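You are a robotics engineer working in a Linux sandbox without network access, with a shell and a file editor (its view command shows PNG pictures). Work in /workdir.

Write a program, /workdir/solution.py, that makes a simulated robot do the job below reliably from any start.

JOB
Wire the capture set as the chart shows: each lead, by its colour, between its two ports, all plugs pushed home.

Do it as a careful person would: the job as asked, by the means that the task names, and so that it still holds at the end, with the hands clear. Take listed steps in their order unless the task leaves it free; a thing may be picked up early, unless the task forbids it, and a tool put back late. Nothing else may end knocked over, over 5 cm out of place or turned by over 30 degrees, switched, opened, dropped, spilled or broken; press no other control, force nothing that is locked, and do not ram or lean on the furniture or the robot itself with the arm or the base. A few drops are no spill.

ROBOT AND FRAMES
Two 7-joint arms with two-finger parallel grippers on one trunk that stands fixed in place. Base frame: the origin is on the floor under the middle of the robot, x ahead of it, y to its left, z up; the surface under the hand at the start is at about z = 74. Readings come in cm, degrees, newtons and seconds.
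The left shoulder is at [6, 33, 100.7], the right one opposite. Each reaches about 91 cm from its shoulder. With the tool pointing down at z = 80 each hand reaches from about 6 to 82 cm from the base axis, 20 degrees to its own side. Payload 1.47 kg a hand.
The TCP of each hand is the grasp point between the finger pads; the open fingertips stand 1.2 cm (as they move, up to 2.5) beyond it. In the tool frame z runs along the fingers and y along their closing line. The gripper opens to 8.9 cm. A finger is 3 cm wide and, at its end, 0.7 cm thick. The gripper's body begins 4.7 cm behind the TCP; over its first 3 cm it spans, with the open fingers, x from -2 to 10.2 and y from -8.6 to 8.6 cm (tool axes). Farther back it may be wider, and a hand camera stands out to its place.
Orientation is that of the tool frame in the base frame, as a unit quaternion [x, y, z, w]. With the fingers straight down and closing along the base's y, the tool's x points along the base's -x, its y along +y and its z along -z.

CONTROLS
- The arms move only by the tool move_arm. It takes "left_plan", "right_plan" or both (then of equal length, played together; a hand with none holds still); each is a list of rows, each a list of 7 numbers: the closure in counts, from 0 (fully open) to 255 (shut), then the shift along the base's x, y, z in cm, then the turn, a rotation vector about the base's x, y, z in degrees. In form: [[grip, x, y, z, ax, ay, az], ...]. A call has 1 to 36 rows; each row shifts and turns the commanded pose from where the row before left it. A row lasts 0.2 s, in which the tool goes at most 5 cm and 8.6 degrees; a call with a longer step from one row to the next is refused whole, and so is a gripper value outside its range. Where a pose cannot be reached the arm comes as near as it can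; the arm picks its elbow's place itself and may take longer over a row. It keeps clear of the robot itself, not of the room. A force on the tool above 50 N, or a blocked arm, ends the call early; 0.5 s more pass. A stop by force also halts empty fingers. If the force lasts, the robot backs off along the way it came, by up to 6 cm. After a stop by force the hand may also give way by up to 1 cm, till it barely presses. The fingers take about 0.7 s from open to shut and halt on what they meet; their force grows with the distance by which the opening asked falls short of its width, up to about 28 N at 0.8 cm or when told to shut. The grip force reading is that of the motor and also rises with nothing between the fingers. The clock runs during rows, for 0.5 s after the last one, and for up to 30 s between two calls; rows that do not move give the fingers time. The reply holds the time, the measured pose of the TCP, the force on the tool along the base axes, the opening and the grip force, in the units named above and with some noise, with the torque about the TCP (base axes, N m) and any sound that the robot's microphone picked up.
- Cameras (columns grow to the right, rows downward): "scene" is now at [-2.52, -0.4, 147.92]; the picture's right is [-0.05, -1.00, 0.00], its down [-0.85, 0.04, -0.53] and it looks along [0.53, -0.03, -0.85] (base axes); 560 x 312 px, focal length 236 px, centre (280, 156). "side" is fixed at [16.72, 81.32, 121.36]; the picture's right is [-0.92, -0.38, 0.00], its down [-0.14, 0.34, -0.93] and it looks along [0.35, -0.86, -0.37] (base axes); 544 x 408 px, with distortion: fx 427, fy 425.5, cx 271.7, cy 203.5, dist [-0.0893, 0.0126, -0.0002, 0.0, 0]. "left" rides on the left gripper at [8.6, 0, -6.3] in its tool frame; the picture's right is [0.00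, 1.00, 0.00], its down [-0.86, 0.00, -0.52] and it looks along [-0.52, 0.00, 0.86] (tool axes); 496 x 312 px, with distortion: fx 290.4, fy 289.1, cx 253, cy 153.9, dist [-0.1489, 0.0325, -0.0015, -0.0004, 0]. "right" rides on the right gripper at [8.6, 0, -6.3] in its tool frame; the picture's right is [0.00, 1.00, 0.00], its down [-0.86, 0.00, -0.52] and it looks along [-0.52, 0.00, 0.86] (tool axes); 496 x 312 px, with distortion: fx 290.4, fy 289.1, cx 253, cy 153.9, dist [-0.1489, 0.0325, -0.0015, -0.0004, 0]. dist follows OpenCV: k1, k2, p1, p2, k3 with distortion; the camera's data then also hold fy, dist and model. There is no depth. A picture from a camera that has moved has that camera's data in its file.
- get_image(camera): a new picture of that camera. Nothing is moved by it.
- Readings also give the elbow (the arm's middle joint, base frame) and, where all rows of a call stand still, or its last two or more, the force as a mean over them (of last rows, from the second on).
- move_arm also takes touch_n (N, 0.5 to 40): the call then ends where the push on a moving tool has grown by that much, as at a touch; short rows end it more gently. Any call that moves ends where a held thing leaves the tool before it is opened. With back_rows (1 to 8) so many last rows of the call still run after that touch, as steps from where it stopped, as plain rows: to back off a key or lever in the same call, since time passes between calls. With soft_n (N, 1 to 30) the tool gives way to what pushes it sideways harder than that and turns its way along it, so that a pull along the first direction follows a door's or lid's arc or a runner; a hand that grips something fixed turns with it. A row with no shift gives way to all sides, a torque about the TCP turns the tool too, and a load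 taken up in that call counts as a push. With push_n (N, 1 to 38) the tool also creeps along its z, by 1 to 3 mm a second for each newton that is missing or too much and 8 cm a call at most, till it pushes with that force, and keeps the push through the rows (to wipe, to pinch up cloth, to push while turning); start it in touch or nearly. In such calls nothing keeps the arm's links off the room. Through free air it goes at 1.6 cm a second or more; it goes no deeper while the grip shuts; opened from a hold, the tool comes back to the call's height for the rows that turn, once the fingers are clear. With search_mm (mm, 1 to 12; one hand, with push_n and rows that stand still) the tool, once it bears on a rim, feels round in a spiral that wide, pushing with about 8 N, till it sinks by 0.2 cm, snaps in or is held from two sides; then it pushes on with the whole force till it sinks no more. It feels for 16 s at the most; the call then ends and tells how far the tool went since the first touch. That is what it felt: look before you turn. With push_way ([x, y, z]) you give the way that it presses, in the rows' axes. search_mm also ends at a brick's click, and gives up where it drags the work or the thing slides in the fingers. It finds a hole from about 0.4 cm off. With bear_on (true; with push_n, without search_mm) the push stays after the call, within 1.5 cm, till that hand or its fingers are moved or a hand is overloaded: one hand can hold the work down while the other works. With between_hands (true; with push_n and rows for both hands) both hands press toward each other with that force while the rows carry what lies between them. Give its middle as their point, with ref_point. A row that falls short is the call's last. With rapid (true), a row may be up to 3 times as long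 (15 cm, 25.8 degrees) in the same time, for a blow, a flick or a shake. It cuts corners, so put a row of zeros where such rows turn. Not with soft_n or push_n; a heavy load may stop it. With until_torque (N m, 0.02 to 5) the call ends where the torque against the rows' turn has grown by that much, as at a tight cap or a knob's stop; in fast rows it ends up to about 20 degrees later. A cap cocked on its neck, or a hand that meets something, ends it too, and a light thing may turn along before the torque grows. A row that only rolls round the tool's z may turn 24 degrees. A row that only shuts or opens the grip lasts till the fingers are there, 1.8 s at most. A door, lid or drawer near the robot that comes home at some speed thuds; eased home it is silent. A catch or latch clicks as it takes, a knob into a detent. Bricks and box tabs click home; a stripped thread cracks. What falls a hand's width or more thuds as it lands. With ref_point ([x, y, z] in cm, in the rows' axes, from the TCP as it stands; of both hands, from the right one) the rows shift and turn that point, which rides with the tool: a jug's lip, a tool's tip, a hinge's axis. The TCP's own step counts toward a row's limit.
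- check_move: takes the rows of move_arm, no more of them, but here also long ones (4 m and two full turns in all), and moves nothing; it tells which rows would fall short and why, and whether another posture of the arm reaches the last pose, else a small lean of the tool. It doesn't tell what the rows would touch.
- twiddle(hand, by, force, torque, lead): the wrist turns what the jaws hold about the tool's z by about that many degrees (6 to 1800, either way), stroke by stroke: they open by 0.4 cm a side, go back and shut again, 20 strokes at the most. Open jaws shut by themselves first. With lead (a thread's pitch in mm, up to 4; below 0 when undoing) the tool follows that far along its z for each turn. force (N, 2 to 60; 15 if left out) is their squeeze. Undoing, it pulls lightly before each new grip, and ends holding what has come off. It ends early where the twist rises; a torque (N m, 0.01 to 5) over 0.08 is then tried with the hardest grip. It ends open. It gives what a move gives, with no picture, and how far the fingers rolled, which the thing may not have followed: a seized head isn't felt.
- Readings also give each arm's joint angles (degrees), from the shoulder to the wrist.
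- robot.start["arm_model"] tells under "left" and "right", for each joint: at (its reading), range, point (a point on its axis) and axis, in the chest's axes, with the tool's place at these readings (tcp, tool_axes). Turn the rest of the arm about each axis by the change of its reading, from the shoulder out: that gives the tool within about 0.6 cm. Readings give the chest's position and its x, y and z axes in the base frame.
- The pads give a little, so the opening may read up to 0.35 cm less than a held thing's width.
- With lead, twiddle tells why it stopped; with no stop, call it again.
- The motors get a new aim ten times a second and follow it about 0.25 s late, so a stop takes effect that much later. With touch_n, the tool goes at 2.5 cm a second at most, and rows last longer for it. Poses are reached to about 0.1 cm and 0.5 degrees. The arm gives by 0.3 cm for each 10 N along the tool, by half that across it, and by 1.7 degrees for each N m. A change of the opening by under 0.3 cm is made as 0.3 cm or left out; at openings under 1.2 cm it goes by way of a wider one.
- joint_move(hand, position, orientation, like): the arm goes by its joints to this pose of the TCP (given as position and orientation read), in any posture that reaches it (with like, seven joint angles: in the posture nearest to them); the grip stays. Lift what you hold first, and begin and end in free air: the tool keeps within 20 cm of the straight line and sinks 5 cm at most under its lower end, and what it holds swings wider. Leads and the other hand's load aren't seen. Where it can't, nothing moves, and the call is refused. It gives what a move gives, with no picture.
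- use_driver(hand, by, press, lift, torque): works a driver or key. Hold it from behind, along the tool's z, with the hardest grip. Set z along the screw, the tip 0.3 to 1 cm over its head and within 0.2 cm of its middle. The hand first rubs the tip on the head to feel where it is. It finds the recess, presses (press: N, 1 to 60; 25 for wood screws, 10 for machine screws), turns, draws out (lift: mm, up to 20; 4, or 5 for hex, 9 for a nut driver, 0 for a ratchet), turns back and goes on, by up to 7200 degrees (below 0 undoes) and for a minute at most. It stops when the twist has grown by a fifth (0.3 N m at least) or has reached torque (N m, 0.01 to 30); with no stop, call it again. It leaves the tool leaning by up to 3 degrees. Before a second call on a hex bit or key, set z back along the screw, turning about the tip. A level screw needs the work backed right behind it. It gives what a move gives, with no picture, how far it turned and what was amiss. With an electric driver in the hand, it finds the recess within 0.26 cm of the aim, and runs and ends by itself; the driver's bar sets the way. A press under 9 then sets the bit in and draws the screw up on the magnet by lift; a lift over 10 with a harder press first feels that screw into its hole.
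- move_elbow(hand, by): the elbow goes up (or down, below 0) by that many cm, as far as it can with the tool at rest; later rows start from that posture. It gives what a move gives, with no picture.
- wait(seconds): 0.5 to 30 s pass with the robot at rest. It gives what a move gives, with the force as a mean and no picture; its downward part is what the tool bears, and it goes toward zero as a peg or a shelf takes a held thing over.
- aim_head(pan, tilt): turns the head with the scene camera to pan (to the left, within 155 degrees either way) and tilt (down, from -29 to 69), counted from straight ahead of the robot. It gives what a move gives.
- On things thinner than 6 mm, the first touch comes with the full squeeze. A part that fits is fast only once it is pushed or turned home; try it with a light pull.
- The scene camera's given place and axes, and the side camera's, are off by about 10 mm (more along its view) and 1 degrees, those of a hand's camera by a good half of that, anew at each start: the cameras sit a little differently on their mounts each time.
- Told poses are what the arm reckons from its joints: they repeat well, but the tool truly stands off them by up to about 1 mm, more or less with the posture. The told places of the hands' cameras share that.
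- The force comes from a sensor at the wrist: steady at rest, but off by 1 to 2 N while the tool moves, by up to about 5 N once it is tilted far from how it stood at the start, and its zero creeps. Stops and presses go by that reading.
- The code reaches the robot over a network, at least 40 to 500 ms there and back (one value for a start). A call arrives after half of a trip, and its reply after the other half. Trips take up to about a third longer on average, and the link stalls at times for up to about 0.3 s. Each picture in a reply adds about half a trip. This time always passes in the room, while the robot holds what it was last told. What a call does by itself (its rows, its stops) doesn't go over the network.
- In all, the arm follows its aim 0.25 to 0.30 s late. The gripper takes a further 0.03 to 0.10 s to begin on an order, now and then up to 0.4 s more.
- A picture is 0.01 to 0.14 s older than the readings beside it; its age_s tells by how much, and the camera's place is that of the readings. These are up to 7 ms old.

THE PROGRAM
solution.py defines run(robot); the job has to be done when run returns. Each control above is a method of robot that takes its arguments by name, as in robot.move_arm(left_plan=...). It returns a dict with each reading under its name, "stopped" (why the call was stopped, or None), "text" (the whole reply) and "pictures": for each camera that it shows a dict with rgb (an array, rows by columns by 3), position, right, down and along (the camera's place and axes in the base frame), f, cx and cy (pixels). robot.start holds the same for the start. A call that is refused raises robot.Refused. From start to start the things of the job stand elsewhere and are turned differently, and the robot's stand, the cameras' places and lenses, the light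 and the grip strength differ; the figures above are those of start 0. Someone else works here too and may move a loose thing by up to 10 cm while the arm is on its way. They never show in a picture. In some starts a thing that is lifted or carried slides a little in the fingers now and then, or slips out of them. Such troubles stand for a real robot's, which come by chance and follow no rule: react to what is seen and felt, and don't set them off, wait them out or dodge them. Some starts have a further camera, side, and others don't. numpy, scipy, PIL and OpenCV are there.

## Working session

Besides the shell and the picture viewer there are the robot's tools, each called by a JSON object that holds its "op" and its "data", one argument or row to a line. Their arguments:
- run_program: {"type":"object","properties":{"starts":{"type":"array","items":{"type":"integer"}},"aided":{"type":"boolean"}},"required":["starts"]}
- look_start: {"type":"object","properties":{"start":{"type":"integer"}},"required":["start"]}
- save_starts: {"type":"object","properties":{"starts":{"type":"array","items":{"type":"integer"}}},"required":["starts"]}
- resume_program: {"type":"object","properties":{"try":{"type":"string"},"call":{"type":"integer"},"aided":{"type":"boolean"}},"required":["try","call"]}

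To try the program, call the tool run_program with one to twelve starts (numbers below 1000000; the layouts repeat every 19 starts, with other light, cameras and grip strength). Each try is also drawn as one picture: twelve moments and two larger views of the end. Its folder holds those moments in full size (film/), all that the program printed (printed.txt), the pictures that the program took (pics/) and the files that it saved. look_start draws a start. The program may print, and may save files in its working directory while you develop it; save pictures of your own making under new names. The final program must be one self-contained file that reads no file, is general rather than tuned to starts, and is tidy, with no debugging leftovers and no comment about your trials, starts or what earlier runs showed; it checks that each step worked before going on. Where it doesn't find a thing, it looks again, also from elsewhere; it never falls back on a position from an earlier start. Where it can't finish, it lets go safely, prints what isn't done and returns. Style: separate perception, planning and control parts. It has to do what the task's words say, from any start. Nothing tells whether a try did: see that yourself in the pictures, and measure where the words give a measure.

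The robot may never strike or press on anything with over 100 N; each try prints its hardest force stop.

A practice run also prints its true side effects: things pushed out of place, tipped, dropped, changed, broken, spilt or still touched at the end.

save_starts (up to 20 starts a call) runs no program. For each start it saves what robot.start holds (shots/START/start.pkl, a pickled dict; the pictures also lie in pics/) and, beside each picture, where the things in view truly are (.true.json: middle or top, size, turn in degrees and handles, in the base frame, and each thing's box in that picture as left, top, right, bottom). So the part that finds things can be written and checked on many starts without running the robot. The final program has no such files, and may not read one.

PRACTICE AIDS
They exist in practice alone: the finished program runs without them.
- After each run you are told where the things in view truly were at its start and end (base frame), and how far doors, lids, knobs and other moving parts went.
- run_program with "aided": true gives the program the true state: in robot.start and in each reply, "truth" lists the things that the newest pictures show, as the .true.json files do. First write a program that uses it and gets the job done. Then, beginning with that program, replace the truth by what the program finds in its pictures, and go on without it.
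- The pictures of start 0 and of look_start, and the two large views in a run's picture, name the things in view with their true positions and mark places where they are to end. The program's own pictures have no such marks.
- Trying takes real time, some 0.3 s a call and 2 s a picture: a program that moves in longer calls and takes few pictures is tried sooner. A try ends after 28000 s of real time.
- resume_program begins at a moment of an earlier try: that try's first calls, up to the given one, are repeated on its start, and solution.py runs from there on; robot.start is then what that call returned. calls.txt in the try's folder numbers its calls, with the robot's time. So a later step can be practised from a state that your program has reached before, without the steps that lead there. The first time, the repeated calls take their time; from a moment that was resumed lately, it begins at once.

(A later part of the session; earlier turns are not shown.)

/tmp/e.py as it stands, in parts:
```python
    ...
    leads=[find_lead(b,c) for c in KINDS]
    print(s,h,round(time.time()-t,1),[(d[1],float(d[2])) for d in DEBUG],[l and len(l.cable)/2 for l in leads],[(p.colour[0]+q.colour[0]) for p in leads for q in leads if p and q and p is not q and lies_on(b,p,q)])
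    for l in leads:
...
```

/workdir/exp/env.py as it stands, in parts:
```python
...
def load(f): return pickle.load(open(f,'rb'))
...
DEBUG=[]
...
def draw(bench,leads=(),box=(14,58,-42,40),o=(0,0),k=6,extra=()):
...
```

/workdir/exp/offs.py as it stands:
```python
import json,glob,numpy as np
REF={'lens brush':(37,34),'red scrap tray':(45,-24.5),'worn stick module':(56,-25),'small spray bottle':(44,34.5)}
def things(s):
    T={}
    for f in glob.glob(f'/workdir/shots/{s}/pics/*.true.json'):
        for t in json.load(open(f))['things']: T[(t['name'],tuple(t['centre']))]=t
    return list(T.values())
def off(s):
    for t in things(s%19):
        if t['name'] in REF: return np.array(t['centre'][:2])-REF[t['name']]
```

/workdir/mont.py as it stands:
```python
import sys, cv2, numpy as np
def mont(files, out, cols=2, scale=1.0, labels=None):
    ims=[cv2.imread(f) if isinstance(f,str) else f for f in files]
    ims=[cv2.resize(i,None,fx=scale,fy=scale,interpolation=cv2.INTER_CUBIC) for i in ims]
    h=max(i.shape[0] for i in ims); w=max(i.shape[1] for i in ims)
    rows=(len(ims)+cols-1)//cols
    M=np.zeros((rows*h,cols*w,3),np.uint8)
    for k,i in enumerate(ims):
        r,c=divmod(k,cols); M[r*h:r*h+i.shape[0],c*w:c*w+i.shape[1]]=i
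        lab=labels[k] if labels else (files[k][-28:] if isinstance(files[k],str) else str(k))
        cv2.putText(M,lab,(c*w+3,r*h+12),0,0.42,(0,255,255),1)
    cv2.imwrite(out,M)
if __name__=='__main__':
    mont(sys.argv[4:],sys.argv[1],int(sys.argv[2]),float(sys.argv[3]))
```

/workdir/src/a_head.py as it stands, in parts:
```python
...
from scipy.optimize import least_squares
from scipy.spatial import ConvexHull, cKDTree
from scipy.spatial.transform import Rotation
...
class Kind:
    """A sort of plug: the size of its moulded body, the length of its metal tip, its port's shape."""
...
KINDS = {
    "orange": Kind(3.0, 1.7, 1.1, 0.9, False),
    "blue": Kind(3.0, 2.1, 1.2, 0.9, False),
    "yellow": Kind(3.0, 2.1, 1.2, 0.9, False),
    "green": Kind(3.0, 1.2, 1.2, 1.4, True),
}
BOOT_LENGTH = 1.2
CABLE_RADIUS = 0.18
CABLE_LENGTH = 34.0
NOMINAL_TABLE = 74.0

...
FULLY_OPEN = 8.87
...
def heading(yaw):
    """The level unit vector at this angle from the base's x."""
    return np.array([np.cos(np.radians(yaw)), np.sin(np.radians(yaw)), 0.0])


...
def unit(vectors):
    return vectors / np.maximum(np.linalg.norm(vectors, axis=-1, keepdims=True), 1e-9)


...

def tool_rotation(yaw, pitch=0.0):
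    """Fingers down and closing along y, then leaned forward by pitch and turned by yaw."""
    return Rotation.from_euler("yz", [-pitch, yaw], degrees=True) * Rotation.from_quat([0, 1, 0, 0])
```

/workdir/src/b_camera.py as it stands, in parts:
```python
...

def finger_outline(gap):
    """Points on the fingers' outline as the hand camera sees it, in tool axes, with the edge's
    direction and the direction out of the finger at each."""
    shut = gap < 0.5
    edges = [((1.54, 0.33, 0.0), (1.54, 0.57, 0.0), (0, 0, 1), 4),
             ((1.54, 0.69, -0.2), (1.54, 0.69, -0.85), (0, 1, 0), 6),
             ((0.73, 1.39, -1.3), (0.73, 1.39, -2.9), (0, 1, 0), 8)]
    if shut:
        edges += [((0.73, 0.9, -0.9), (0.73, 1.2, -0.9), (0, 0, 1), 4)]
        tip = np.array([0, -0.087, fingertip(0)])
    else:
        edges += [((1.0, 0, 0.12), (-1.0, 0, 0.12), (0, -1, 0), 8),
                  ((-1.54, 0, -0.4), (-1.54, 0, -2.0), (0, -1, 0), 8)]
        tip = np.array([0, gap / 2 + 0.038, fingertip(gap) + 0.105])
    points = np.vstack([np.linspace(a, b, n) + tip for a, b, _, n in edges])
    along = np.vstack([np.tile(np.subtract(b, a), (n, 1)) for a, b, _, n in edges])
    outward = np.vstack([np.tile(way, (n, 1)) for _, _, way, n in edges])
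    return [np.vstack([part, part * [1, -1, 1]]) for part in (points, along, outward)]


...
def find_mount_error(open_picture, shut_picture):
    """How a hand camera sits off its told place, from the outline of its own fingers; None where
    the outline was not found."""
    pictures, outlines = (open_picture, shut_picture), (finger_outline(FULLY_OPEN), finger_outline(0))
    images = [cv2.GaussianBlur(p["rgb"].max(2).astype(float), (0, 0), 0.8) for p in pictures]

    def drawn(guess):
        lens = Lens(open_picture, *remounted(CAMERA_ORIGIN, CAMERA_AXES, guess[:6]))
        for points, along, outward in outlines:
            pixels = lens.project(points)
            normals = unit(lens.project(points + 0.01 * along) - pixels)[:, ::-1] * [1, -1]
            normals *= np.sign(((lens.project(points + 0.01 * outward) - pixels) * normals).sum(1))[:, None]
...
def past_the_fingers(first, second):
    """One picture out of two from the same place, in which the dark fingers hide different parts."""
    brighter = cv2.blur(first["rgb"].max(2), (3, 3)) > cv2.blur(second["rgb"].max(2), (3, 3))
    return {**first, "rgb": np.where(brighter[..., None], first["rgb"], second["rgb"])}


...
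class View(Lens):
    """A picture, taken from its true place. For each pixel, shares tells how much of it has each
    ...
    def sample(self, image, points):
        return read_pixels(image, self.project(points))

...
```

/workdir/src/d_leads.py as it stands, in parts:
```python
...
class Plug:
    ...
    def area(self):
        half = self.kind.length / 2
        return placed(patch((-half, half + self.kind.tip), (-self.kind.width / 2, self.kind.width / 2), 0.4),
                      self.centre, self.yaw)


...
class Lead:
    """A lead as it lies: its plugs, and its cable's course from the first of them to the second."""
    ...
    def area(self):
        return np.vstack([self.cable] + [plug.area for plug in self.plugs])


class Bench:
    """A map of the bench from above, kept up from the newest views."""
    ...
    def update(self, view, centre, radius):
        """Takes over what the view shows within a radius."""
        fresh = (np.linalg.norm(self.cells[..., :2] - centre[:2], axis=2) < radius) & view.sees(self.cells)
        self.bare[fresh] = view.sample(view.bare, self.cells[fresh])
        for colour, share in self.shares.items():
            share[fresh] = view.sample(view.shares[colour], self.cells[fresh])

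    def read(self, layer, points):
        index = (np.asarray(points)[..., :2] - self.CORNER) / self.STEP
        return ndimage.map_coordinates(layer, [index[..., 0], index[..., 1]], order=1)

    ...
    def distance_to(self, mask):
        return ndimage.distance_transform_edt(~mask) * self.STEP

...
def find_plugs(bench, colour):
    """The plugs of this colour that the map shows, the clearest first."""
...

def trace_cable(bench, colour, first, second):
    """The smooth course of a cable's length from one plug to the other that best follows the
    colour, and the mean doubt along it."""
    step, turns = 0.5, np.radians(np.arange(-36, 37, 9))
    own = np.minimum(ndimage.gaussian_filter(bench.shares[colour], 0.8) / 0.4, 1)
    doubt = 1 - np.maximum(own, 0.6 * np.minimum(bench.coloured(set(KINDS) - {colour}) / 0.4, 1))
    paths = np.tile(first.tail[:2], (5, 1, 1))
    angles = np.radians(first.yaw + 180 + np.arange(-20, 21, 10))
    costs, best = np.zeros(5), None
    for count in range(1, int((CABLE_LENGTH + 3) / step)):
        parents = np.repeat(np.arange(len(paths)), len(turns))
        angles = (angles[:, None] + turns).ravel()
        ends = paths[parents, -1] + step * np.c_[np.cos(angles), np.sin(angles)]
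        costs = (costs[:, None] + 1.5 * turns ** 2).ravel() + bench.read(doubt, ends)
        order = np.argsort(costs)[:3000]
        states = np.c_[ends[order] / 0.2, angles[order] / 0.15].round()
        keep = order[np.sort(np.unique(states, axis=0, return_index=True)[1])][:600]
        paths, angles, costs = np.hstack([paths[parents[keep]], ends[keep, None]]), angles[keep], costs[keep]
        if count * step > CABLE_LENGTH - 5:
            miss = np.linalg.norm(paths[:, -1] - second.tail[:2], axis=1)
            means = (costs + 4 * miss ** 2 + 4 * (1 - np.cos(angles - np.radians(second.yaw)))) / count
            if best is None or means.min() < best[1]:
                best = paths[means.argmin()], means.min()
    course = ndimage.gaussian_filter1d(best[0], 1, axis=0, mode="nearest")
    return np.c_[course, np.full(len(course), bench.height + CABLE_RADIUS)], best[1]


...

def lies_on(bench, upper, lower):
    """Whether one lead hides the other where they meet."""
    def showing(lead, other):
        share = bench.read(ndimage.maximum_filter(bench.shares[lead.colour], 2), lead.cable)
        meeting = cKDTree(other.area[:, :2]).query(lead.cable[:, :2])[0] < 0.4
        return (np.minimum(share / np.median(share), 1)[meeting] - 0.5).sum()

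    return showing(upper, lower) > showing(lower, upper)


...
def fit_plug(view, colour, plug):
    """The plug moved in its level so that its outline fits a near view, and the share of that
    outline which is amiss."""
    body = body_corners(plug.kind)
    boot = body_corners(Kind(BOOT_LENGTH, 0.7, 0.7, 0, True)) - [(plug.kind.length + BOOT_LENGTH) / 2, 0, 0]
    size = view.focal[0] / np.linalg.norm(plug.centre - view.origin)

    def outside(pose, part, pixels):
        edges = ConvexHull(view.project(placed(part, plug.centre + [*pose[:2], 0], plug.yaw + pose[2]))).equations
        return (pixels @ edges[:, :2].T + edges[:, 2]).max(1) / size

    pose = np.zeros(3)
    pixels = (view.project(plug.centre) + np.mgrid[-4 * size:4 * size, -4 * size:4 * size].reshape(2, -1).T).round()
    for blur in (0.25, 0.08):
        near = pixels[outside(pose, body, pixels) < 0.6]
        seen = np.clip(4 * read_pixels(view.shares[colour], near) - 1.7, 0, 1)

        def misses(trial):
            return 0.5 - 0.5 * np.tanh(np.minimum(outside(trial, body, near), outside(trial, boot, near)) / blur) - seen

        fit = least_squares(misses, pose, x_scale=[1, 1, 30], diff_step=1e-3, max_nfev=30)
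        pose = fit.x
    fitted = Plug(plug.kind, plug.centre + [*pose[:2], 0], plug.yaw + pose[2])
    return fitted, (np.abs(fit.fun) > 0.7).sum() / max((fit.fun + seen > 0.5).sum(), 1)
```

```bash
cd /workdir; python3 - <<'E'
s=open('src/b_camera.py').read()
old=s[s.index("    shut = gap < 0.5"):s.index("    points = np.vstack([np.linspace")]
new='''    edges = [((1.605, 0.33, 0.0), (1.605, 0.57, 0.0), (0, 0, 1), 4),
             ((1.605, 0.69, -0.2), (1.61, 0.69, -0.85), (0, 1, 0), 6),
             ((0.805, 1.39, -1.31), (0.82, 1.39, -2.91), (0, 1, 0), 8)]
    if shut:
        edges += [((0.8, 0.9, -0.91), (0.8, 1.2, -0.91), (0, 0, 1), 4)]
        tip = np.array([0, -0.087, 2.24])
    else:
        edges += [((1.06, 0, 0.115), (-0.94, 0, 0.1), (0, -1, 0), 8),
                  ((-1.47, 0, -0.43), (-1.46, 0, -2.03), (0, -1, 0), 8)]
        tip = np.array([0.01, FULLY_OPEN / 2 + 0.038, 1.035])
'''
s=s.replace(old,new).replace("def finger_outline(gap):","def finger_outline(shut):").replace("(finger_outline(FULLY_OPEN), finger_outline(0))","(finger_outline(shut=False), finger_outline(shut=True))")
open('src/b_camera.py','w').write(s)
s=open('src/a_head.py').read()
s=s.replace("BOOT_LENGTH = 1.2","BOOT_LENGTH = 0.9")
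open('src/a_head.py','w').write(s)
s=open('src/d_leads.py').read()
s=s.replace("Kind(BOOT_LENGTH, 0.7, 0.7, 0, True)","Kind(BOOT_LENGTH, 0.65, 0.65, 0, True)")
open('src/d_leads.py','w').write(s)
E
cat > /tmp/m.py <<'E'
exec(open('/workdir/exp/env.py').read())
M,W=load('exp/mounts.pkl')
for s,h in M:
    L=lambda n:load(f'runs/009_start{s}/{h}{n}.pkl')
    M[s,h]=find_mount_error(L('cal0'),L('cal2'))
pickle.dump((M,W),open('exp/mounts.pkl','wb'))
A=np.array(list(M.values())); print(A.mean(0).round(2),A.std(0).round(2))
E
python3 /tmp/m.py; sed -i 's/^for d in .*/for d in ([0,0,0,0,0,0],): test(np.array(d))/' /tmp/g.py; python3 /tmp/g.py
sed -i 's/\[(d\[1\],float(d\[2\])) for d in DEBUG\],\[l and len(l.cable)\/2 for l in leads\]/[(float(d[1]),float(d[2])) for d in DEBUG]/' /tmp/e.py; python3 /tmp/e.py
```

```text
[-0.05  0.09 -0.06 -0.25  0.17 -0.06] [0.39 0.26 0.61 0.33 0.37 0.34]
[0 0 0 0 0 0] ports [ 0.02 -0.01 -0.01] [0.04 0.04 0.05] plugs [[-0.12, 0.01], [0.08, -0.08], [-0.06, -0.14], [0.09, -0.02]] slope [-0.002 -0.05 ]
2 r 1.1 [(0.04, 0.9), (0.06, 0.8), (0.02, 0.2), (0.04, 0.0)] ['go']
2 l 1.8 [(0.04, 1.0), (0.05, 9.3), (138.23, 9.2), (162.64, 9.4), (0.03, 12.1), (11.46, 10.1), (20.41, 10.0), (0.03, 0.0)] ['go']
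3 r 1.0 [(0.02, 0.9), (0.21, 3.4), (0.03, 0.0), (0.11, 0.0)] []
3 l 1.9 [(0.02, 0.9), (0.21, 9.8), (164.04, 11.2), (136.74, 10.8), (0.1, 5.1), (16.05, 9.2), (9.1, 9.7), (0.12, 0.0)] []
4 r 1.2 [(0.02, 0.6), (0.24, 2.7), (0.06, 0.2), (0.13, 0.0)] ['yg']
    blue [ 0.65 -0.14 -2.    0.28 -0.14 -1.23  0.02] 90
    blue [ 0.61 -0.2  -2.    0.24 -0.21 -0.88  0.02] 90
    yellow [ 0.04 -0.17  9.    0.14 -0.24 -1.91  0.28] 90
    green [ 0.8   0.04  3.    0.34 -0.2   0.72  0.  ] 90
4 l 1.8 [(0.02, 1.1), (0.15, 9.3), (126.95, 10.3), (98.47, 10.4), (0.05, 18.7), (34.56, 14.6), (22.64, 15.8), (0.09, 0.1)] ['yg']
5 r 1.0 [(0.02, 0.9), (0.34, 1.6), (0.11, 0.1), (0.18, 0.0)] []
5 l 1.7 [(0.02, 1.8), (0.19, 8.8), (116.27, 11.2), (169.14, 10.0), (0.05, 19.5), (9.98, 21.5), (17.52, 20.9), (0.06, 0.0)] []
6 r 1.0 [(0.1, 1.0), (0.16, 2.2), (0.04, 0.1), (0.11, 0.1)] ['bo']
6 l 1.7 [(0.08, 1.1), (0.1, 9.9), (124.44, 9.7), (149.04, 9.9), (0.02, 9.2), (27.89, 10.8), (17.48, 11.6), (0.03, 0.0)] ['bo']
7 r 1.0 [(0.02, 0.4), (0.15, 2.8), (0.18, 0.0), (0.13, 0.0)] ['gy']
    yellow [ 0.25  0.04  7.    0.09 -0.03 -1.36  0.36] 90
7 l 1.7 [(0.02, 0.9), (0.13, 10.0), (133.02, 10.1), (158.89, 10.7), (44.13, 7.3), (0.16, 11.3), (39.11, 14.2), (0.11, 0.0)] ['gy']
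    yellow [ 0.35  0.04  1.    0.07 -0.14  0.29  0.33] 90
8 r 1.0 [(0.07, 0.7), (0.16, 1.2), (0.05, 0.1), (0.14, 0.0)] ['go', 'gy']
8 l 1.6 [(0.07, 1.1), (0.15, 10.1), (105.01, 9.9), (129.11, 10.4), (0.05, 7.4), (15.61, 8.8), (25.16, 7.4), (0.12, 0.0)] ['yg', 'go']
10 r 1.0 [(0.07, 1.0), (0.13, 1.1), (0.03, 0.2), (0.08, 0.0)] ['go']
10 l 1.6 [(0.06, 1.5), (0.12, 8.9), (152.11, 8.6), (128.45, 8.6), (0.03, 17.0), (12.06, 19.0), (18.62, 18.6), (0.08, 0.0)] ['go']
11 r 1.4 [(0.08, 0.6), (0.27, 3.6), (0.19, 0.2), (0.28, 5.2), (0.33, 5.0), (0.25, 5.5)] []
    orange [-0.19  0.02 -1.   -0.2   0.    0.06  0.25] 90
12 r 0.9 [(0.08, 0.9), (0.14, 2.4), (0.05, 0.0), (0.05, 0.0)] ['bo', 'gy']
12 l 1.6 [(0.07, 1.0), (0.12, 9.9), (102.88, 12.2), (153.83, 11.1), (0.05, 6.7), (36.73, 7.6), (26.1, 7.3), (0.03, 0.0)] ['bo', 'gy']
14 r 1.7 [(0.06, 0.7), (0.28, 2.2), (0.03, 0.0), (0.43, 0.5), (0.35, 5.2), (1.46, 4.7), (0.2, 5.2), (0.22, 4.9), (0.09, 5.0)] ['ob']
14 l 2.3 [(0.03, 0.9), (0.12, 10.6), (146.9, 13.5), (109.83, 12.0), (0.02, 6.2), (16.31, 6.6), (26.27, 7.3), (0.31, 1.1), (0.23, 5.6), (1.24, 5.2), (0.17, 4.9), (0.11, 4.5), (1.36, 4.2)] ['ob', 'gy']
    green [0.64 0.32 6.   0.3  0.22 3.59 0.05] 90
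17 r 0.9 [(0.06, 0.8), (0.14, 4.6), (0.09, 0.2), (0.24, 0.0)] ['og']
17 l 1.5 [(0.02, 1.1), (0.05, 9.9), (120.84, 9.8), (145.63, 9.6), (0.03, 10.4), (12.89, 9.9), (21.9, 9.7), (0.1, 0.0)] ['go']
[ 0.2  -0.01  1.   -0.01 -0.05  0.29  0.03] [0.22 0.19 3.   0.15 0.12 1.28 0.04]
```

```bash
cd /workdir; cat > /tmp/f.py <<'E'
exec(open('/workdir/exp/env.py').read())
M,W=load('exp/mounts.pkl')
ims=[]
for s,h,box in [(11,'r',(38,56,0,24)),(14,'r',(34,56,8,32)),(14,'l',(34,56,8,32)),(8,'l',(24,46,2,26)),(4,'r',(30,52,6,30)),(17,'l',(30,52,-2,22))]:
    ox,oy=off(s); a=load(f'runs/009_start{s}/{h}sur0.pkl')
    v=View(past_the_fingers(a,load(f'runs/009_start{s}/{h}sur1.pkl')),M[s,h],W[s,h])
    b=Bench(74); b.update(v,v.origin,45); DEBUG.clear()
    P=find_plugs(b,'green'); print(s,[(p.centre[:2].round(1)-(ox,oy),p.yaw) for p in P])
    k=16;y,x=np.meshgrid(np.arange(box[3],box[2],-1/k)+oy,np.arange(box[1],box[0],-1/k)+ox); G=np.dstack([x,y,x*0+74.3])
    ims.append(np.dstack([v.sample(v.rgb[...,c],G) for c in (2,1,0)]))
    ims.append(draw(b,[Lead('green',list(P[:2]),trace_cable(b,'green',*P[:2])[0])],box=box,o=(ox,oy),k=k))
mont(ims,'v/a.png',4)
E
python3 /tmp/f.py
```

```text
11 [(array([50.4, -2.8]), 6), (array([49.7,  2. ]), 6), (array([46.6,  1.6]), -168)]
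14 [(array([50.3, 17.1]), -24), (array([52.5, 21.6]), -18), (array([44., 18.]), -162), (array([45.6, 18.6]), 18)]
14 [(array([50.6, 17.1]), -24), (array([52.8, 21.6]), -18), (array([44.3, 18. ]), -162), (array([45.8, 18.6]), 18)]
8 [(array([45. , 15.6]), -18), (array([44.1, 10.8]), -12)]
4 [(array([51.9, 16.4]), 6), (array([52.3, 11.6]), 6)]
17 [(array([52.6,  5.2]), 0), (array([52.5, 10.2]), 6)]
```

View /workdir/v/a.png

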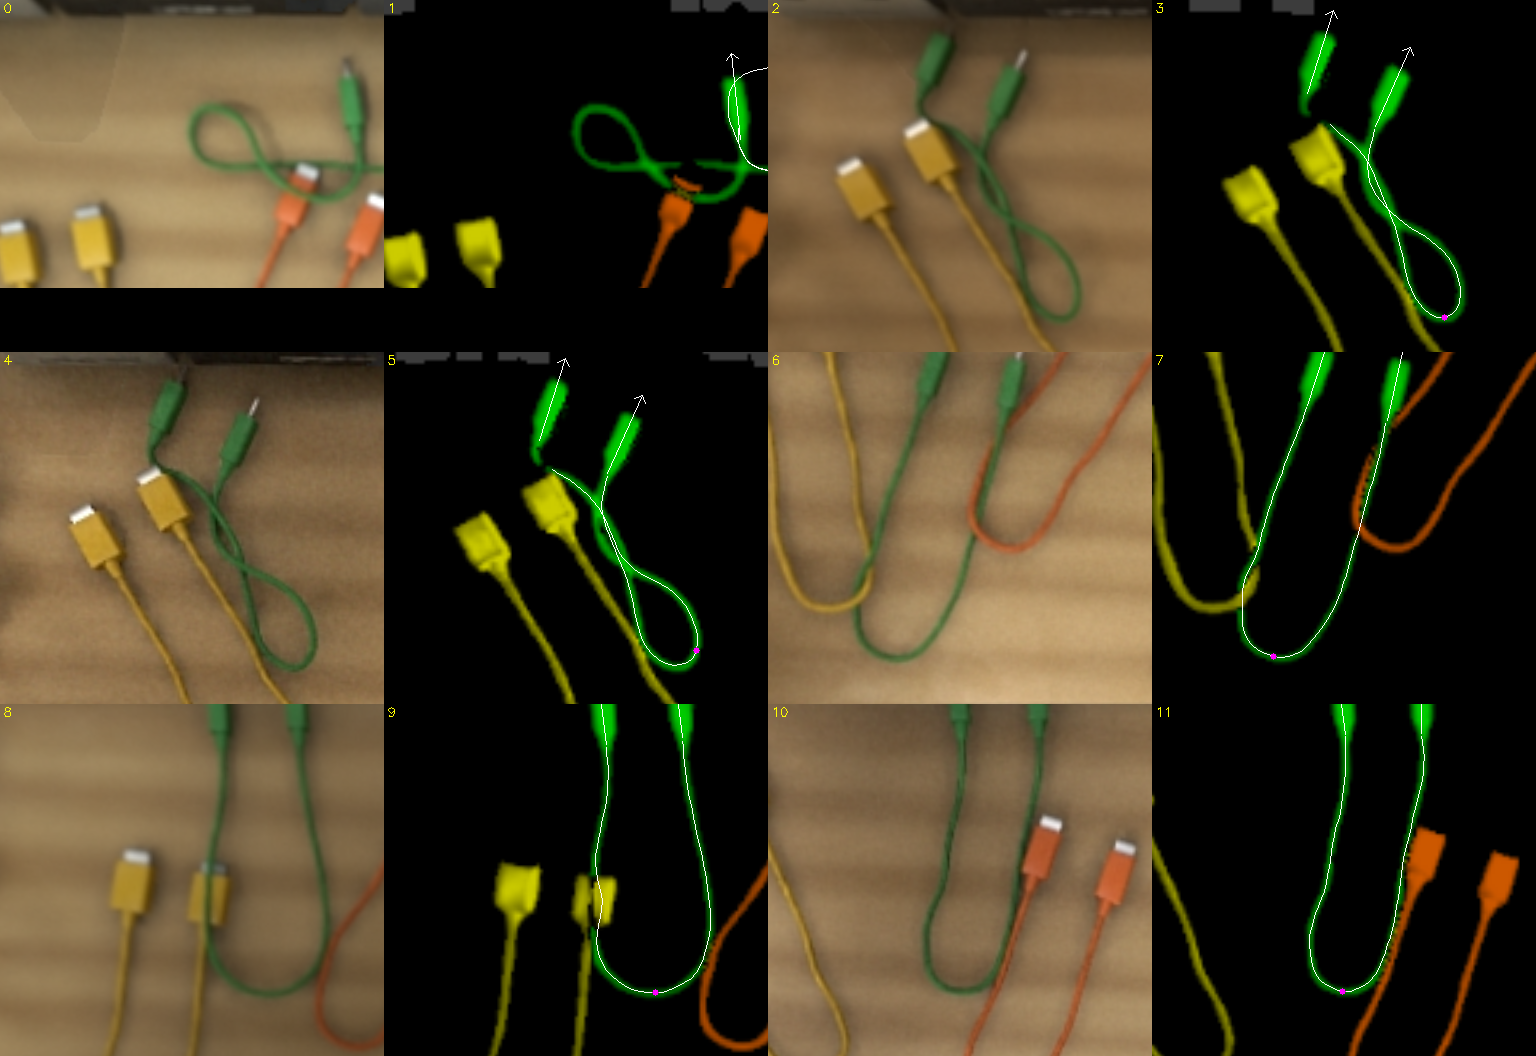

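```bash
cd /workdir; python3 - <<'E'
s=open('src/d_leads.py').read()
old=s[s.index("def trace_cable("):s.index("def lies_on")]
new='''class Courses:
    """The smooth courses that a cable of one colour may take over the map, as a graph whose nodes
    are a cell and a direction."""
    MOVES = np.array(sorted(((a, b) for a in range(-2, 3) for b in range(-2, 3) if np.gcd(a, b) == 1), key=bearing))

    def __init__(self, bench, colour):
        self.bench = bench
        own = ndimage.gaussian_filter(bench.shares[colour], 0.7)
        hidden = ndimage.maximum_filter(bench.coloured(set(KINDS) - {colour}), 3) > 0.2
        self.doubt = 1 - np.maximum(0.8 * np.minimum(own / 0.25, 1) + 0.2 * own, 0.5 * hidden)
        near = np.pad((bench.distance_to(own > 0.1) < np.where(hidden, 2.5, 1.0))[2:-2, 2:-2], 2)
        index = np.where(near, np.cumsum(near).reshape(near.shape) - 1, -1)
        cells, count = np.argwhere(near), len(self.MOVES)
        self.points = bench.cells[near]
        self.plain = np.flatnonzero(own[near] > 0.2)
        edges = []
        for k, move in enumerate(self.MOVES):
            reached = index[tuple((cells + move).T)]
            begin = np.flatnonzero(reached >= 0)
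            doubt = (self.doubt[near][begin] + self.doubt[near][reached[begin]]) / 2
            cost = np.linalg.norm(move) * bench.STEP * (0.3 + 2 * doubt)
            edges += [(cost + 0.15 * abs(turn), begin * count + (k + turn) % count, reached[begin] * count + k)
                      for turn in (-1, 0, 1)]
        cost, begin, end = map(np.concatenate, zip(*edges))
        self.graph = csr_matrix((cost, (begin, end)), shape=(len(cells) * count,) * 2)

    def from_plug(self, plug):
        """The cheapest courses from a plug's tail to every node: their costs and each node's forerunner."""
        cell = np.linalg.norm((self.points - plug.tail)[:, :2], axis=1).argmin()
        backward = np.flatnonzero(unit(self.MOVES) @ heading(plug.yaw)[:2] < -0.6)
        costs, forerunners, _ = dijkstra(self.graph, indices=cell * len(self.MOVES) + backward,
                                         return_predecessors=True, min_only=True)
        return costs.reshape(-1, len(self.MOVES)), forerunners

    def between(self, first, second):
        """Courses from one plug to the other, each by way of another point that has the colour."""
        count = len(self.MOVES)
        totals = first[0] + np.roll(second[0], count // 2, axis=1)
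        remaining = self.plain[np.argsort(totals[self.plain].min(1))]
        while len(remaining) and np.isfinite(totals[remaining[0]].min()):
            cell, k = remaining[0], totals[remaining[0]].argmin()
            nodes = (self.back_from(first[1], cell * count + k)[::-1]
                     + self.back_from(second[1], cell * count + (k + count // 2) % count)[1:])
            points = self.points[np.array(nodes) // count]
            remaining = remaining[cKDTree(points).query(self.points[remaining])[0] > 0.7]
            yield evenly_spaced(ndimage.gaussian_filter1d(points, 1.5, axis=0, mode="nearest"), CABLE_STEP)

    @staticmethod
    def back_from(forerunners, node):
        nodes = [node]
        while forerunners[nodes[-1]] >= 0:
            nodes.append(forerunners[nodes[-1]])
        return nodes


def find_lead(bench, colour):
    """The lead of this colour, if the map shows both its plugs and the cable between them."""
    plugs = find_plugs(bench, colour)[:5]
    if len(plugs) < 2:
        return None
    courses = Courses(bench, colour)
    coloured = bench.shares[colour] > 0.2
    best, least = None, np.inf
    for (first, a), (second, b) in itertools.combinations([(plug, courses.from_plug(plug)) for plug in plugs], 2):
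        for cable in courses.between(a, b):
            doubt, misfit = bench.read(courses.doubt, cable).mean(), abs(len(cable) * CABLE_STEP - CABLE_LENGTH)
            if doubt > 0.45 or misfit > 7:
                continue
            lead = Lead(colour, [first, second], cable)
            left_over = cKDTree(lead.area[:, :2]).query(bench.cells[coloured][:, :2])[0] > 0.6
            fault = 10 * doubt + 0.3 * misfit + bench.shares[colour][coloured][left_over].sum() * bench.STEP ** 2
            if fault < least:
                best, least = lead, fault
                DEBUG.append((colour, round(doubt, 2), len(cable) * CABLE_STEP))
    return best


'''
s=s.replace(old,new)
open('src/d_leads.py','w').write(s)
s=open('src/a_head.py').read()
s=s.replace("from scipy.spatial import Con","from scipy.sparse import csr_matrix\nfrom scipy.sparse.csgraph import dijkstra\nfrom scipy.spatial import Con")
s=s.replace("CABLE_LENGTH = 34.0\n","CABLE_LENGTH = 34.5\nCABLE_STEP = 0.25\n")
s=s.replace('''def tool_rotation(''','''def evenly_spaced(points, step):
    along = np.r_[0, np.cumsum(np.linalg.norm(np.diff(points, axis=0), axis=1))]
    return np.stack([np.interp(np.arange(0, along[-1] + 1e-6, step), along, column) for column in points.T], 1)


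def tool_rotation(''')
open('src/a_head.py','w').write(s)
E
sed -i 's/\[(float(d\[1\]),float(d\[2\])) for d in DEBUG\]/list({d[0]:(float(d[1]),float(d[2])) for d in DEBUG}.values())/' /tmp/e.py; python3 /tmp/e.py
```

```text
2 r 0.5 [(0.11, 33.75), (0.12, 34.5), (0.1, 34.75), (0.12, 35.0)] ['go']
2 l 0.6 [(0.1, 34.0), (0.12, 34.25), (0.1, 34.75), (0.12, 35.0)] ['go']
3 r 0.5 [(0.09, 34.5), (0.18, 35.5), (0.12, 33.5), (0.13, 34.5)] []
3 l 0.6 [(0.09, 34.25), (0.18, 35.25), (0.14, 33.75), (0.13, 34.5)] []
4 r 0.5 [(0.09, 33.5), (0.17, 35.5), (0.11, 34.75), (0.16, 35.75)] ['yg']
    blue [ 0.65 -0.14 -2.    0.28 -0.14 -1.23  0.02] 90
    blue [ 0.61 -0.2  -2.    0.24 -0.21 -0.88  0.02] 90
    yellow [ 0.04 -0.17  9.    0.14 -0.24 -1.91  0.28] 90
    green [ 0.8   0.04  3.    0.34 -0.2   0.72  0.  ] 90
4 l 0.6 [(0.08, 33.5), (0.14, 35.5), (0.11, 35.0), (0.15, 35.5)] ['yg']
5 r 0.5 [(0.09, 34.25), (0.22, 34.75), (0.14, 33.5), (0.15, 35.25)] []
5 l 0.5 [(0.07, 33.75), (0.15, 35.25), (0.12, 34.25), (0.12, 35.0)] []
6 r 0.5 [(0.13, 34.75), (0.16, 35.25), (0.11, 34.75), (0.13, 35.0)] ['bo']
6 l 0.6 [(0.11, 35.0), (0.15, 35.0), (0.11, 34.75), (0.11, 34.75)] ['bo']
7 r 0.5 [(0.09, 34.75), (0.14, 34.5), (0.18, 34.75), (0.16, 34.75)] ['gy']
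    yellow [ 0.25  0.04  7.    0.09 -0.03 -1.36  0.36] 90
7 l 0.6 [(0.09, 34.5), (0.13, 34.75), (0.16, 34.5), (0.15, 34.75)] ['gy']
    yellow [ 0.35  0.04  1.    0.07 -0.14  0.29  0.33] 90
8 r 0.5 [(0.12, 34.25), (0.15, 35.0), (0.12, 34.5), (0.16, 34.5)] ['go', 'gy']
8 l 0.6 [(0.12, 34.25), (0.15, 35.0), (0.12, 34.75), (0.16, 34.75)] ['yg', 'go']
10 r 0.6 [(0.11, 34.25), (0.14, 34.5), (0.11, 34.25), (0.13, 34.75)] ['go']
10 l 0.6 [(0.1, 34.5), (0.14, 34.5), (0.11, 34.25), (0.13, 35.0)] ['go']
11 r 0.6 [(0.13, 34.0), (0.18, 35.5), (0.14, 34.5), (0.22, 30.75)] ['og']
    orange [-0.19  0.02 -1.   -0.2   0.    0.06  0.25] 90
12 r 0.5 [(0.11, 34.5), (0.15, 35.0), (0.13, 34.5), (0.12, 34.75)] ['bo', 'gy']
12 l 0.6 [(0.1, 34.5), (0.14, 35.25), (0.13, 35.25), (0.12, 35.0)] ['bo', 'gy']
14 r 0.6 [(0.1, 34.25), (0.21, 35.25), (0.11, 34.25), (0.13, 31.75)] ['ob', 'yg']
14 l 0.7 [(0.08, 34.25), (0.17, 35.25), (0.09, 34.75), (0.1, 32.25)] ['ob', 'gy']
    green [0.64 0.32 6.   0.3  0.22 3.59 0.05] 90
17 r 0.5 [(0.12, 34.25), (0.14, 34.75), (0.13, 35.0), (0.21, 35.25)] ['og']
17 l 0.6 [(0.09, 34.25), (0.12, 34.75), (0.1, 35.0), (0.13, 35.25)] ['go']
[ 0.2  -0.01  1.   -0.01 -0.05  0.29  0.03] [0.22 0.19 3.   0.15 0.12 1.28 0.04]
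```

View /workdir/v/a.png

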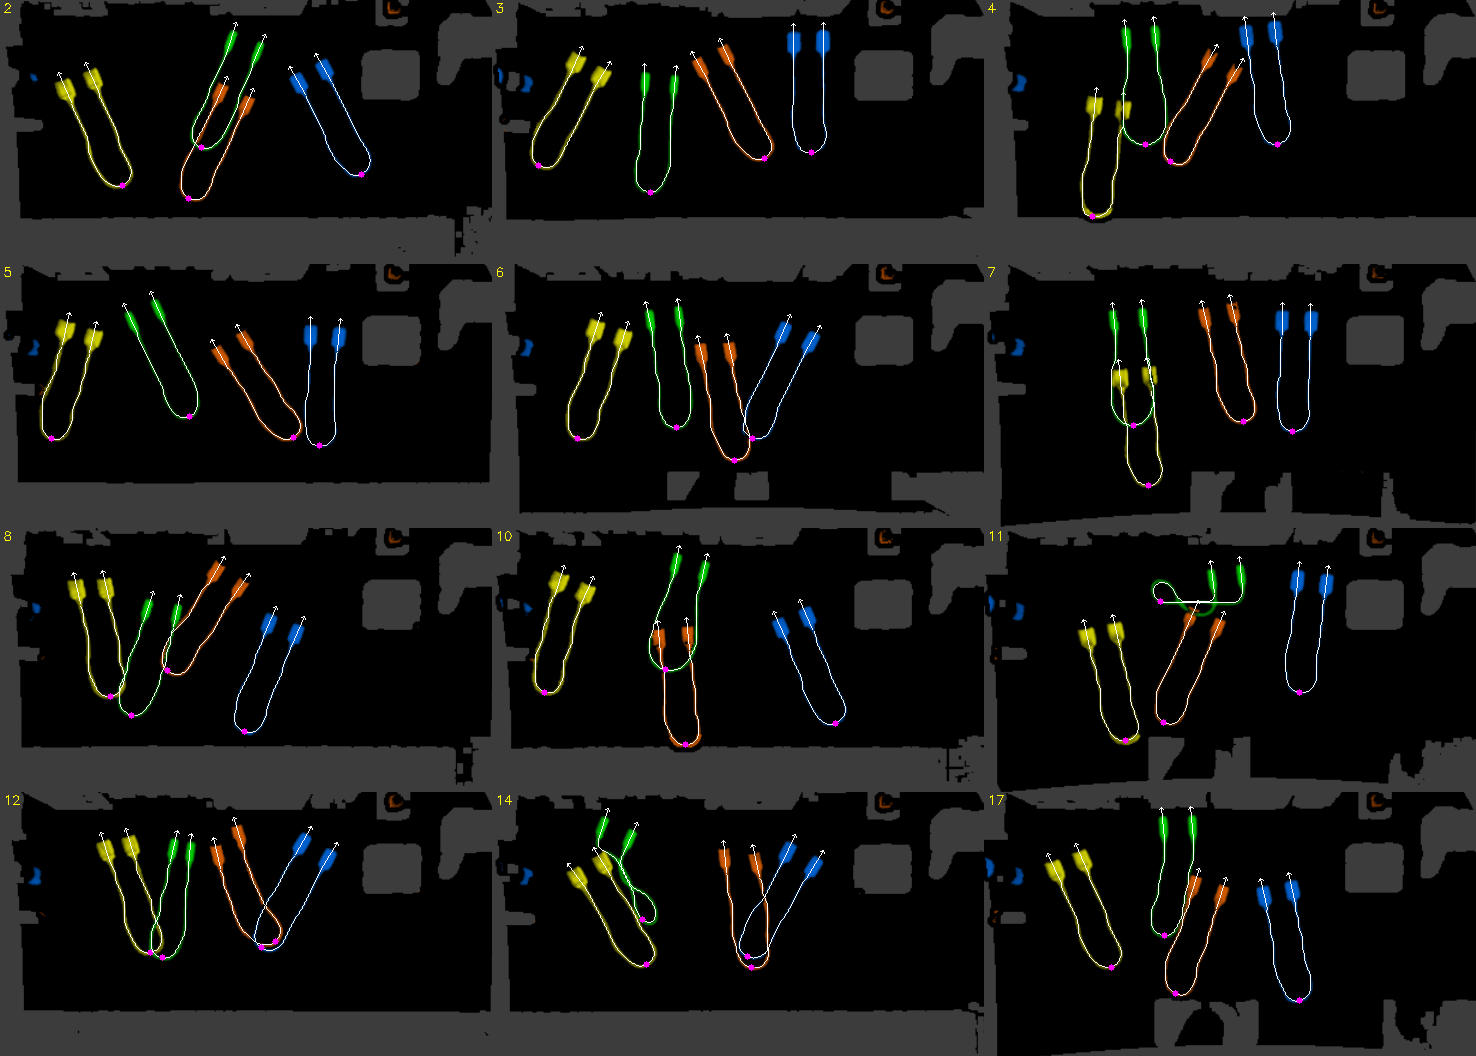

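```bash
cd /workdir; cat exp/proto.py; sed -n '/^def carry/,$p' runs/008_start0/solution.py; grep -i -m6 "snap\|search" runs/007_start1/printed.txt | cut -c1-700; head -c 1500 runs/007_start1/calls.txt
```

```text
PORTY={'orange':(28.45,17.55),'blue':(23.65,13.35),'yellow':(9.15,-4.25),'green':(4.95,-14.5)}
DIM={'orange':(1.7,1.1,3.9,0.9),'blue':(2.1,1.2,3.9,0.9),'yellow':(2.1,1.2,3.9,0.9),'green':(1.2,1.2,4.4,1.4)}
SG={'left':1,'right':-1}
def cnt(gap): return float(np.interp(gap,[0,1.56,2.63,3.67,5.38,8.87],[253,210,180,150,100,0]))
class P(A):
    def __init__(s,robot):
        super().__init__(robot); s.k=0; s.active=None
    def home(s,h):
        p,R=s.pose(h)
        if p[2]<100: s.go(h,[p[0],p[1],100],show=False)
        try: s.call('joint_move',hand=h,position=[34,38*SG[h],116],orientation=list(toolR(25*SG[h],0).as_quat()),like=[50,-30,-35,110,-20,90,-140],show=False)
        except s.r.Refused as e: print('refused',e)
    def use(s,h):
        if s.active!=h and s.active: s.home(s.active)
        s.active=h
    def mv(s,h,p,R=None,**kw):
        r=s.go(h,p,R,show=False,**kw)
        if r['stopped'] and 'touch_n' not in kw: print('STOP',h,p,r['stopped'])
        return r
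    def survey(s,h):
        s.use(h); p,R=s.pose(h)
        if p[2]<95: s.mv(h,[p[0],p[1],95])
        s.mv(h,[40+s.o[0],6+s.o[1],108],toolR(0,-28),g=0,hold=1)
        s.k+=1; s.T=s.pic(h,'s%02d'%s.k)['truth']
        print(s.k,[(t['name'][:2],*np.round(np.array(t['centre'])-[*s.o,0],1).tolist(),t['yaw']+90,t['tilt']) for t in s.T if 'plug' in t['name']])
    def loose(s,c): return [t for t in s.T if t['name']==c+' plug' and t['centre'][2]<76.5]
    def reach(s,h,p,R): return np.linalg.norm(np.array(p)-24.7*R.as_matrix()[:,2]-[6,33*SG[h],100.7])
    def tcp(s,c,centre,yaw):
        w,hh,L,tip=DIM[c]; u=np.array([np.cos(np.radians(yaw)),np.sin(np.radians(yaw)),0])
        return np.array(centre)+u*(L/2-tip-2.35)+[0,0,2.95-hh/2]
    def grab(s,h,c,t):
        yaw=t['yaw']+90; yaw=(yaw+180)%360-180
        if h=='left' and yaw<-70: yaw+=360
        if h=='right' and yaw>70: yaw-=360
        ce=np.array(t['centre']); ce[2]=74+DIM[c][1]/2
        p=s.tcp(c,ce,yaw); g=cnt(DIM[c][0]+1.2)
        s.mv(h,p+[0,0,14],toolR(yaw/2,0),g=g)
        s.mv(h,p+[0,0,8],toolR(yaw,15),g=g)
        s.mv(h,p+[0,0,2],toolR(yaw,15),step=2)
        r=s.mv(h,p,toolR(yaw,15),step=.5,touch_n=5); 
        if r['stopped']: brief(r,h)
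        r=s.call('move_arm',**{h+'_plan':[[255,0,0,0,0,0,0]]*2},show=False); s.g[h]=255; print('gap',r[h+'_finger_gap'])
        s.mv(h,p+[0,0,9],step=2); s.yaw=yaw
    def insert(s,h,c,y):
        w,hh,L,tip=DIM[c]
        home=s.tcp(c,[55+s.o[0]+tip-L/2,y+s.o[1],77.35],0)
        pre=home-[tip+.4,0,0]
        p,_=s.pose(h)
        s.mv(h,(p+pre+[-3,0,7])/2,toolR(s.yaw/2,15),step=2.5)
        s.mv(h,pre+[-3,0,7],toolR(0,15),step=2.5)
        s.mv(h,pre+[-1,0,0],toolR(0,15),step=2)
        s.mv(h,pre,toolR(0,15),step=.5,hold=1)
        q=s.pic(h,'i%02d'%s.k); print(plugs(q,c))
        r=s.call('move_arm',**{h+'_plan':[[255,0,0,0,0,0,0]]*3},push_n=25,push_way=[1,0,0],search_mm=5,show=False); brief(r,h)
        if 'heard' not in r:
            r=s.call('move_arm',**{h+'_plan':[[255,0,0,0,0,0,0]]*8},push_n=30,push_way=[1,0,0],show=False); brief(r,h)
            f=-r[h+'_contact_force'][0]
            s.call('move_arm',**{h+'_plan':[[255,-f*.055/3,0,0,0,0,0]]*3},show=False); brief(s.last,h)
        print('home',home)
        g=cnt(w+.8); s.g[h]=g
        s.call('move_arm',**{h+'_plan':[[g,0,0,0,0,0,0]]*2},show=False)
        p,_=s.pose(h); s.mv(h,p+[-1,0,4],step=1.5); s.mv(h,p+[-5,0,12])
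    def wire(s,c):
        for k in range(2):
            L=sorted(s.loose(c),key=lambda t:-t['centre'][1])
            if not L: print('no plug',c); return
            right=c in('yellow','green')
            if k==0: t=L[-1] if right else L[0]; y=PORTY[c][1] if right else PORTY[c][0]
            else: t=L[0]; y=PORTY[c][0] if right else PORTY[c][1]
            cost=lambda h:max(s.reach(h,np.array(t['centre'])+[0,0,2],toolR(t['yaw']+90,15)),s.reach(h,[53+s.o[0],y+s.o[1],79.6],toolR(0,15)))
            h=min(SG,key=cost); print('==',c,k,h,cost(h))
            s.use(h); s.grab(h,c,t); s.insert(h,c,y); s.survey(h)
def offset(robot):
    REF={'lens brush':(37,34),'red scrap tray':(45,-24.5),'worn stick module':(56,-25),'small spray bottle':(44,34.5)}
    for t in robot.start['truth']:
        if t['name'] in REF: return np.array(t['centre'][:2])-REF[t['name']]
def carry(s,c,to,toyaw,h=None,flip=False,style='arc'):
    s.survey(s.active or 'right'); p=pickle.load(open('s%02d.pkl'%s.k,'rb'))
    q,yaw,pl=apex(p,c,s.T); mid=np.mean(pl,0); print('apex',c,q,yaw,pl)
    u=np.array([np.cos(np.radians(toyaw)),np.sin(np.radians(toyaw)),0]); to=np.array([*(np.array(to)+s.o),76.6])
    def cost(h):
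        d=[s.reach(h,x,toolR()) for x in ([*q,76.6],to,to+u*17+[0,0,24])]; return max(max(d)-70.5,24-min(d))
    h=h or min(SG,key=cost); print(h,cost(h)); s.use(h)
    R=toolR(yaw+90*SG[h],0); g=cnt(2.6)
    s.mv(h,[q[0]+3,q[1],95],toolR((yaw+90*SG[h])/2,0),g=g); s.mv(h,[*q,84],R,hold=1); s.pic(h,'c%02da'%s.k)
    s.mv(h,[*q,77.3],R,step=2); r=s.mv(h,[*q,76.0],R,step=.3,touch_n=3); brief(r,h)
    r=s.call('move_arm',**{h+'_plan':[[g,0,0,.12,0,0,0],[255,0,0,0,0,0,0],[255,0,0,0,0,0,0]]},show=False); s.g[h]=255; brief(r,h)
    s.pic(h,'c%02db'%s.k)
    s.mv(h,[*(q*.85+mid*.15),86],step=2); s.mv(h,[*(q*.5+mid*.5),96],step=2); r=s.mv(h,[*(q*.4+mid*.6),102],step=2,hold=2); brief(r,h)
    s.pic(h,'c%02dc'%s.k); print(plugs(s.pic('scene','c%02dd'%s.k),c))
    R=toolR(toyaw+90*SG[h]+(-180*SG[h] if flip else 0),0)
    top=to+u*17+[0,0,25]; s.mv(h,top,R,step=2,hold=4); print(plugs(s.pic('scene','c%02de'%s.k),c)); print('elbow',s.last[h+'_elbow'])
    for a in (88,75,60,45,30,15,0):
        s.mv(h,to+u*(18-18*np.cos(np.radians(a)))+[0,0,19*np.sin(np.radians(a))+.3],R,step=1.5)
        if a==60: print(plugs(s.pic('scene','c%02df'%s.k),c))
    brief(s.last,h); s.g[h]=g
    s.call('move_arm',**{h+'_plan':[[g,0,0,0,0,0,0]]*2},show=False); s.mv(h,to+[0,0,3],step=1.5); s.mv(h,to+[4,0,18])
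def run(robot):
    s=P(robot); s.o=offset(robot); s.home('left'); s.home('right')
    carry(s,'blue',(31,-21),-90,h='right')
    carry(s,'green',(27,-13.5),0)
    carry(s,'orange',(27,9.5),0)
    carry(s,'yellow',(27,-2.5),0)
    s.survey(s.active)
t 29.4 pos [52.94, -4.32, 79.8] F [-1.0, 0.0, -0.1] M [0.0, 0.02, 0.01] gap 2.08 gf 28.0 stopped stopped in row 3 (left hand): it sank and bears again, or is held from two sides; the commanded pose is now the measured one {'the left tool went since the first touch': [0.87, -0.05, 0.19], 'heard': 'snap'}
    ['the left tool went since the first touch: [0.87, -0.05, 0.19]', 'heard: snap', 'stopped in row 3 (left hand): it sank and bears again, or is held from two sides; the commanded pose is now the measured one']
t 56.9 pos [52.91, 9.09, 79.88] F [-1.3, -0.2, -0.3] M [0.03, -0.01, 0.03] gap 2.08 gf 28.2 stopped stopped in row 3 (left hand): it sank and bears again, or is held from two sides; the commanded pose is now the measured one {'the left tool went since the first touch': [0.89, -0.01, 0.22], 'heard': 'snap'}
    ['the left tool went since the first touch: [0.89, -0.01, 0.22]', 'heard: snap', 'stopped in row 3 (left hand): it sank and bears again, or is held from two sides; the commanded pose is now the measured one']
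t 82.6 pos [53.01, 28.4, 80.01] F [-1.5, 0.0, 0.2] M [-0.02, 0.02, -0.02] gap 1.68 gf 27.8 stopped stopped in row 3 (left hand): it sank and bears again, or is held from two sides; the commanded pose is now the measured one {'the left tool went since the first touch': [1.01, -0.03, 0.32], 'heard': 'snap'}
    ['the left tool went since the first touch: [1.01, -0.03, 0.32]', 'heard: snap', 'stopped in row 3 (left hand): it sank and bears again, or is held from two sides; the commanded pose is now the measured one']
1 2.0 s joint_move
2 3.6 s joint_move
3 6.8 s move_arm
4 6.9 s get_image
5 9.1 s joint_move
6 11.3 s move_arm
7 12.5 s move_arm
8 14.6 s move_arm
9 16.0 s move_arm
10 17.2 s move_arm
11 18.8 s move_arm
12 20.6 s move_arm
13 22.4 s move_arm
14 23.8 s move_arm
15 25.0 s move_arm
16 25.1 s get_image
17 29.4 s move_arm
18 30.6 s move_arm
19 31.8 s move_arm
20 33.0 s move_arm
21 33.8 s move_arm
22 35.6 s move_arm
23 35.6 s get_image
24 37.5 s move_arm
25 39.9 s move_arm
26 42.1 s move_arm
27 43.5 s move_arm
28 44.6 s move_arm
29 46.2 s move_arm
30 47.9 s move_arm
31 49.4 s move_arm
32 50.8 s move_arm
33 52.2 s move_arm
34 52.3 s get_image
35 56.9 s move_arm
36 58.1 s move_arm
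37 59.3 s move_arm
38 60.5 s move_arm
39 61.3 s move_arm
40 63.1 s move_arm
41 63.1 s get_image
42 64.9 s move_arm
43 66.1 s move_arm
44 67.3 s move_arm
45 68.7 s move_arm
46 69.9 s move_arm
47 71.5 s move_arm
48 73.3 s move_arm
49 75.1 s move_arm
50 76.6 s move_arm
51 77.8 s move_arm
52 77.9 s get_image
53 82.6 s move_arm
54 84.2 s move_arm
55 85.4 s move_arm
56 86.6 s move_arm
57 87.5 s move_arm
58 89.7 s move_arm
59 89.8 s get_image
60 92.2 s move_arm
61 93.8 s move_arm
62 95.0 s move_arm
63 96.4 s move_arm
64 97.8 s move_arm
65 99.4 s move_arm
66 100.7 s move_arm
67 101.9 s move_arm
68 104.2 s move_arm
69 105.6 s move_arm
70 105.6 s get_image
71 112.9 s move_arm
72 115.1 s move_arm
73 116.3 s move_arm
74 117.5 s move_arm
75 118.7 s move_arm
76 119.9 s move_arm
77 120.7 s move_arm
78 122.5 s move_arm
79 12
```

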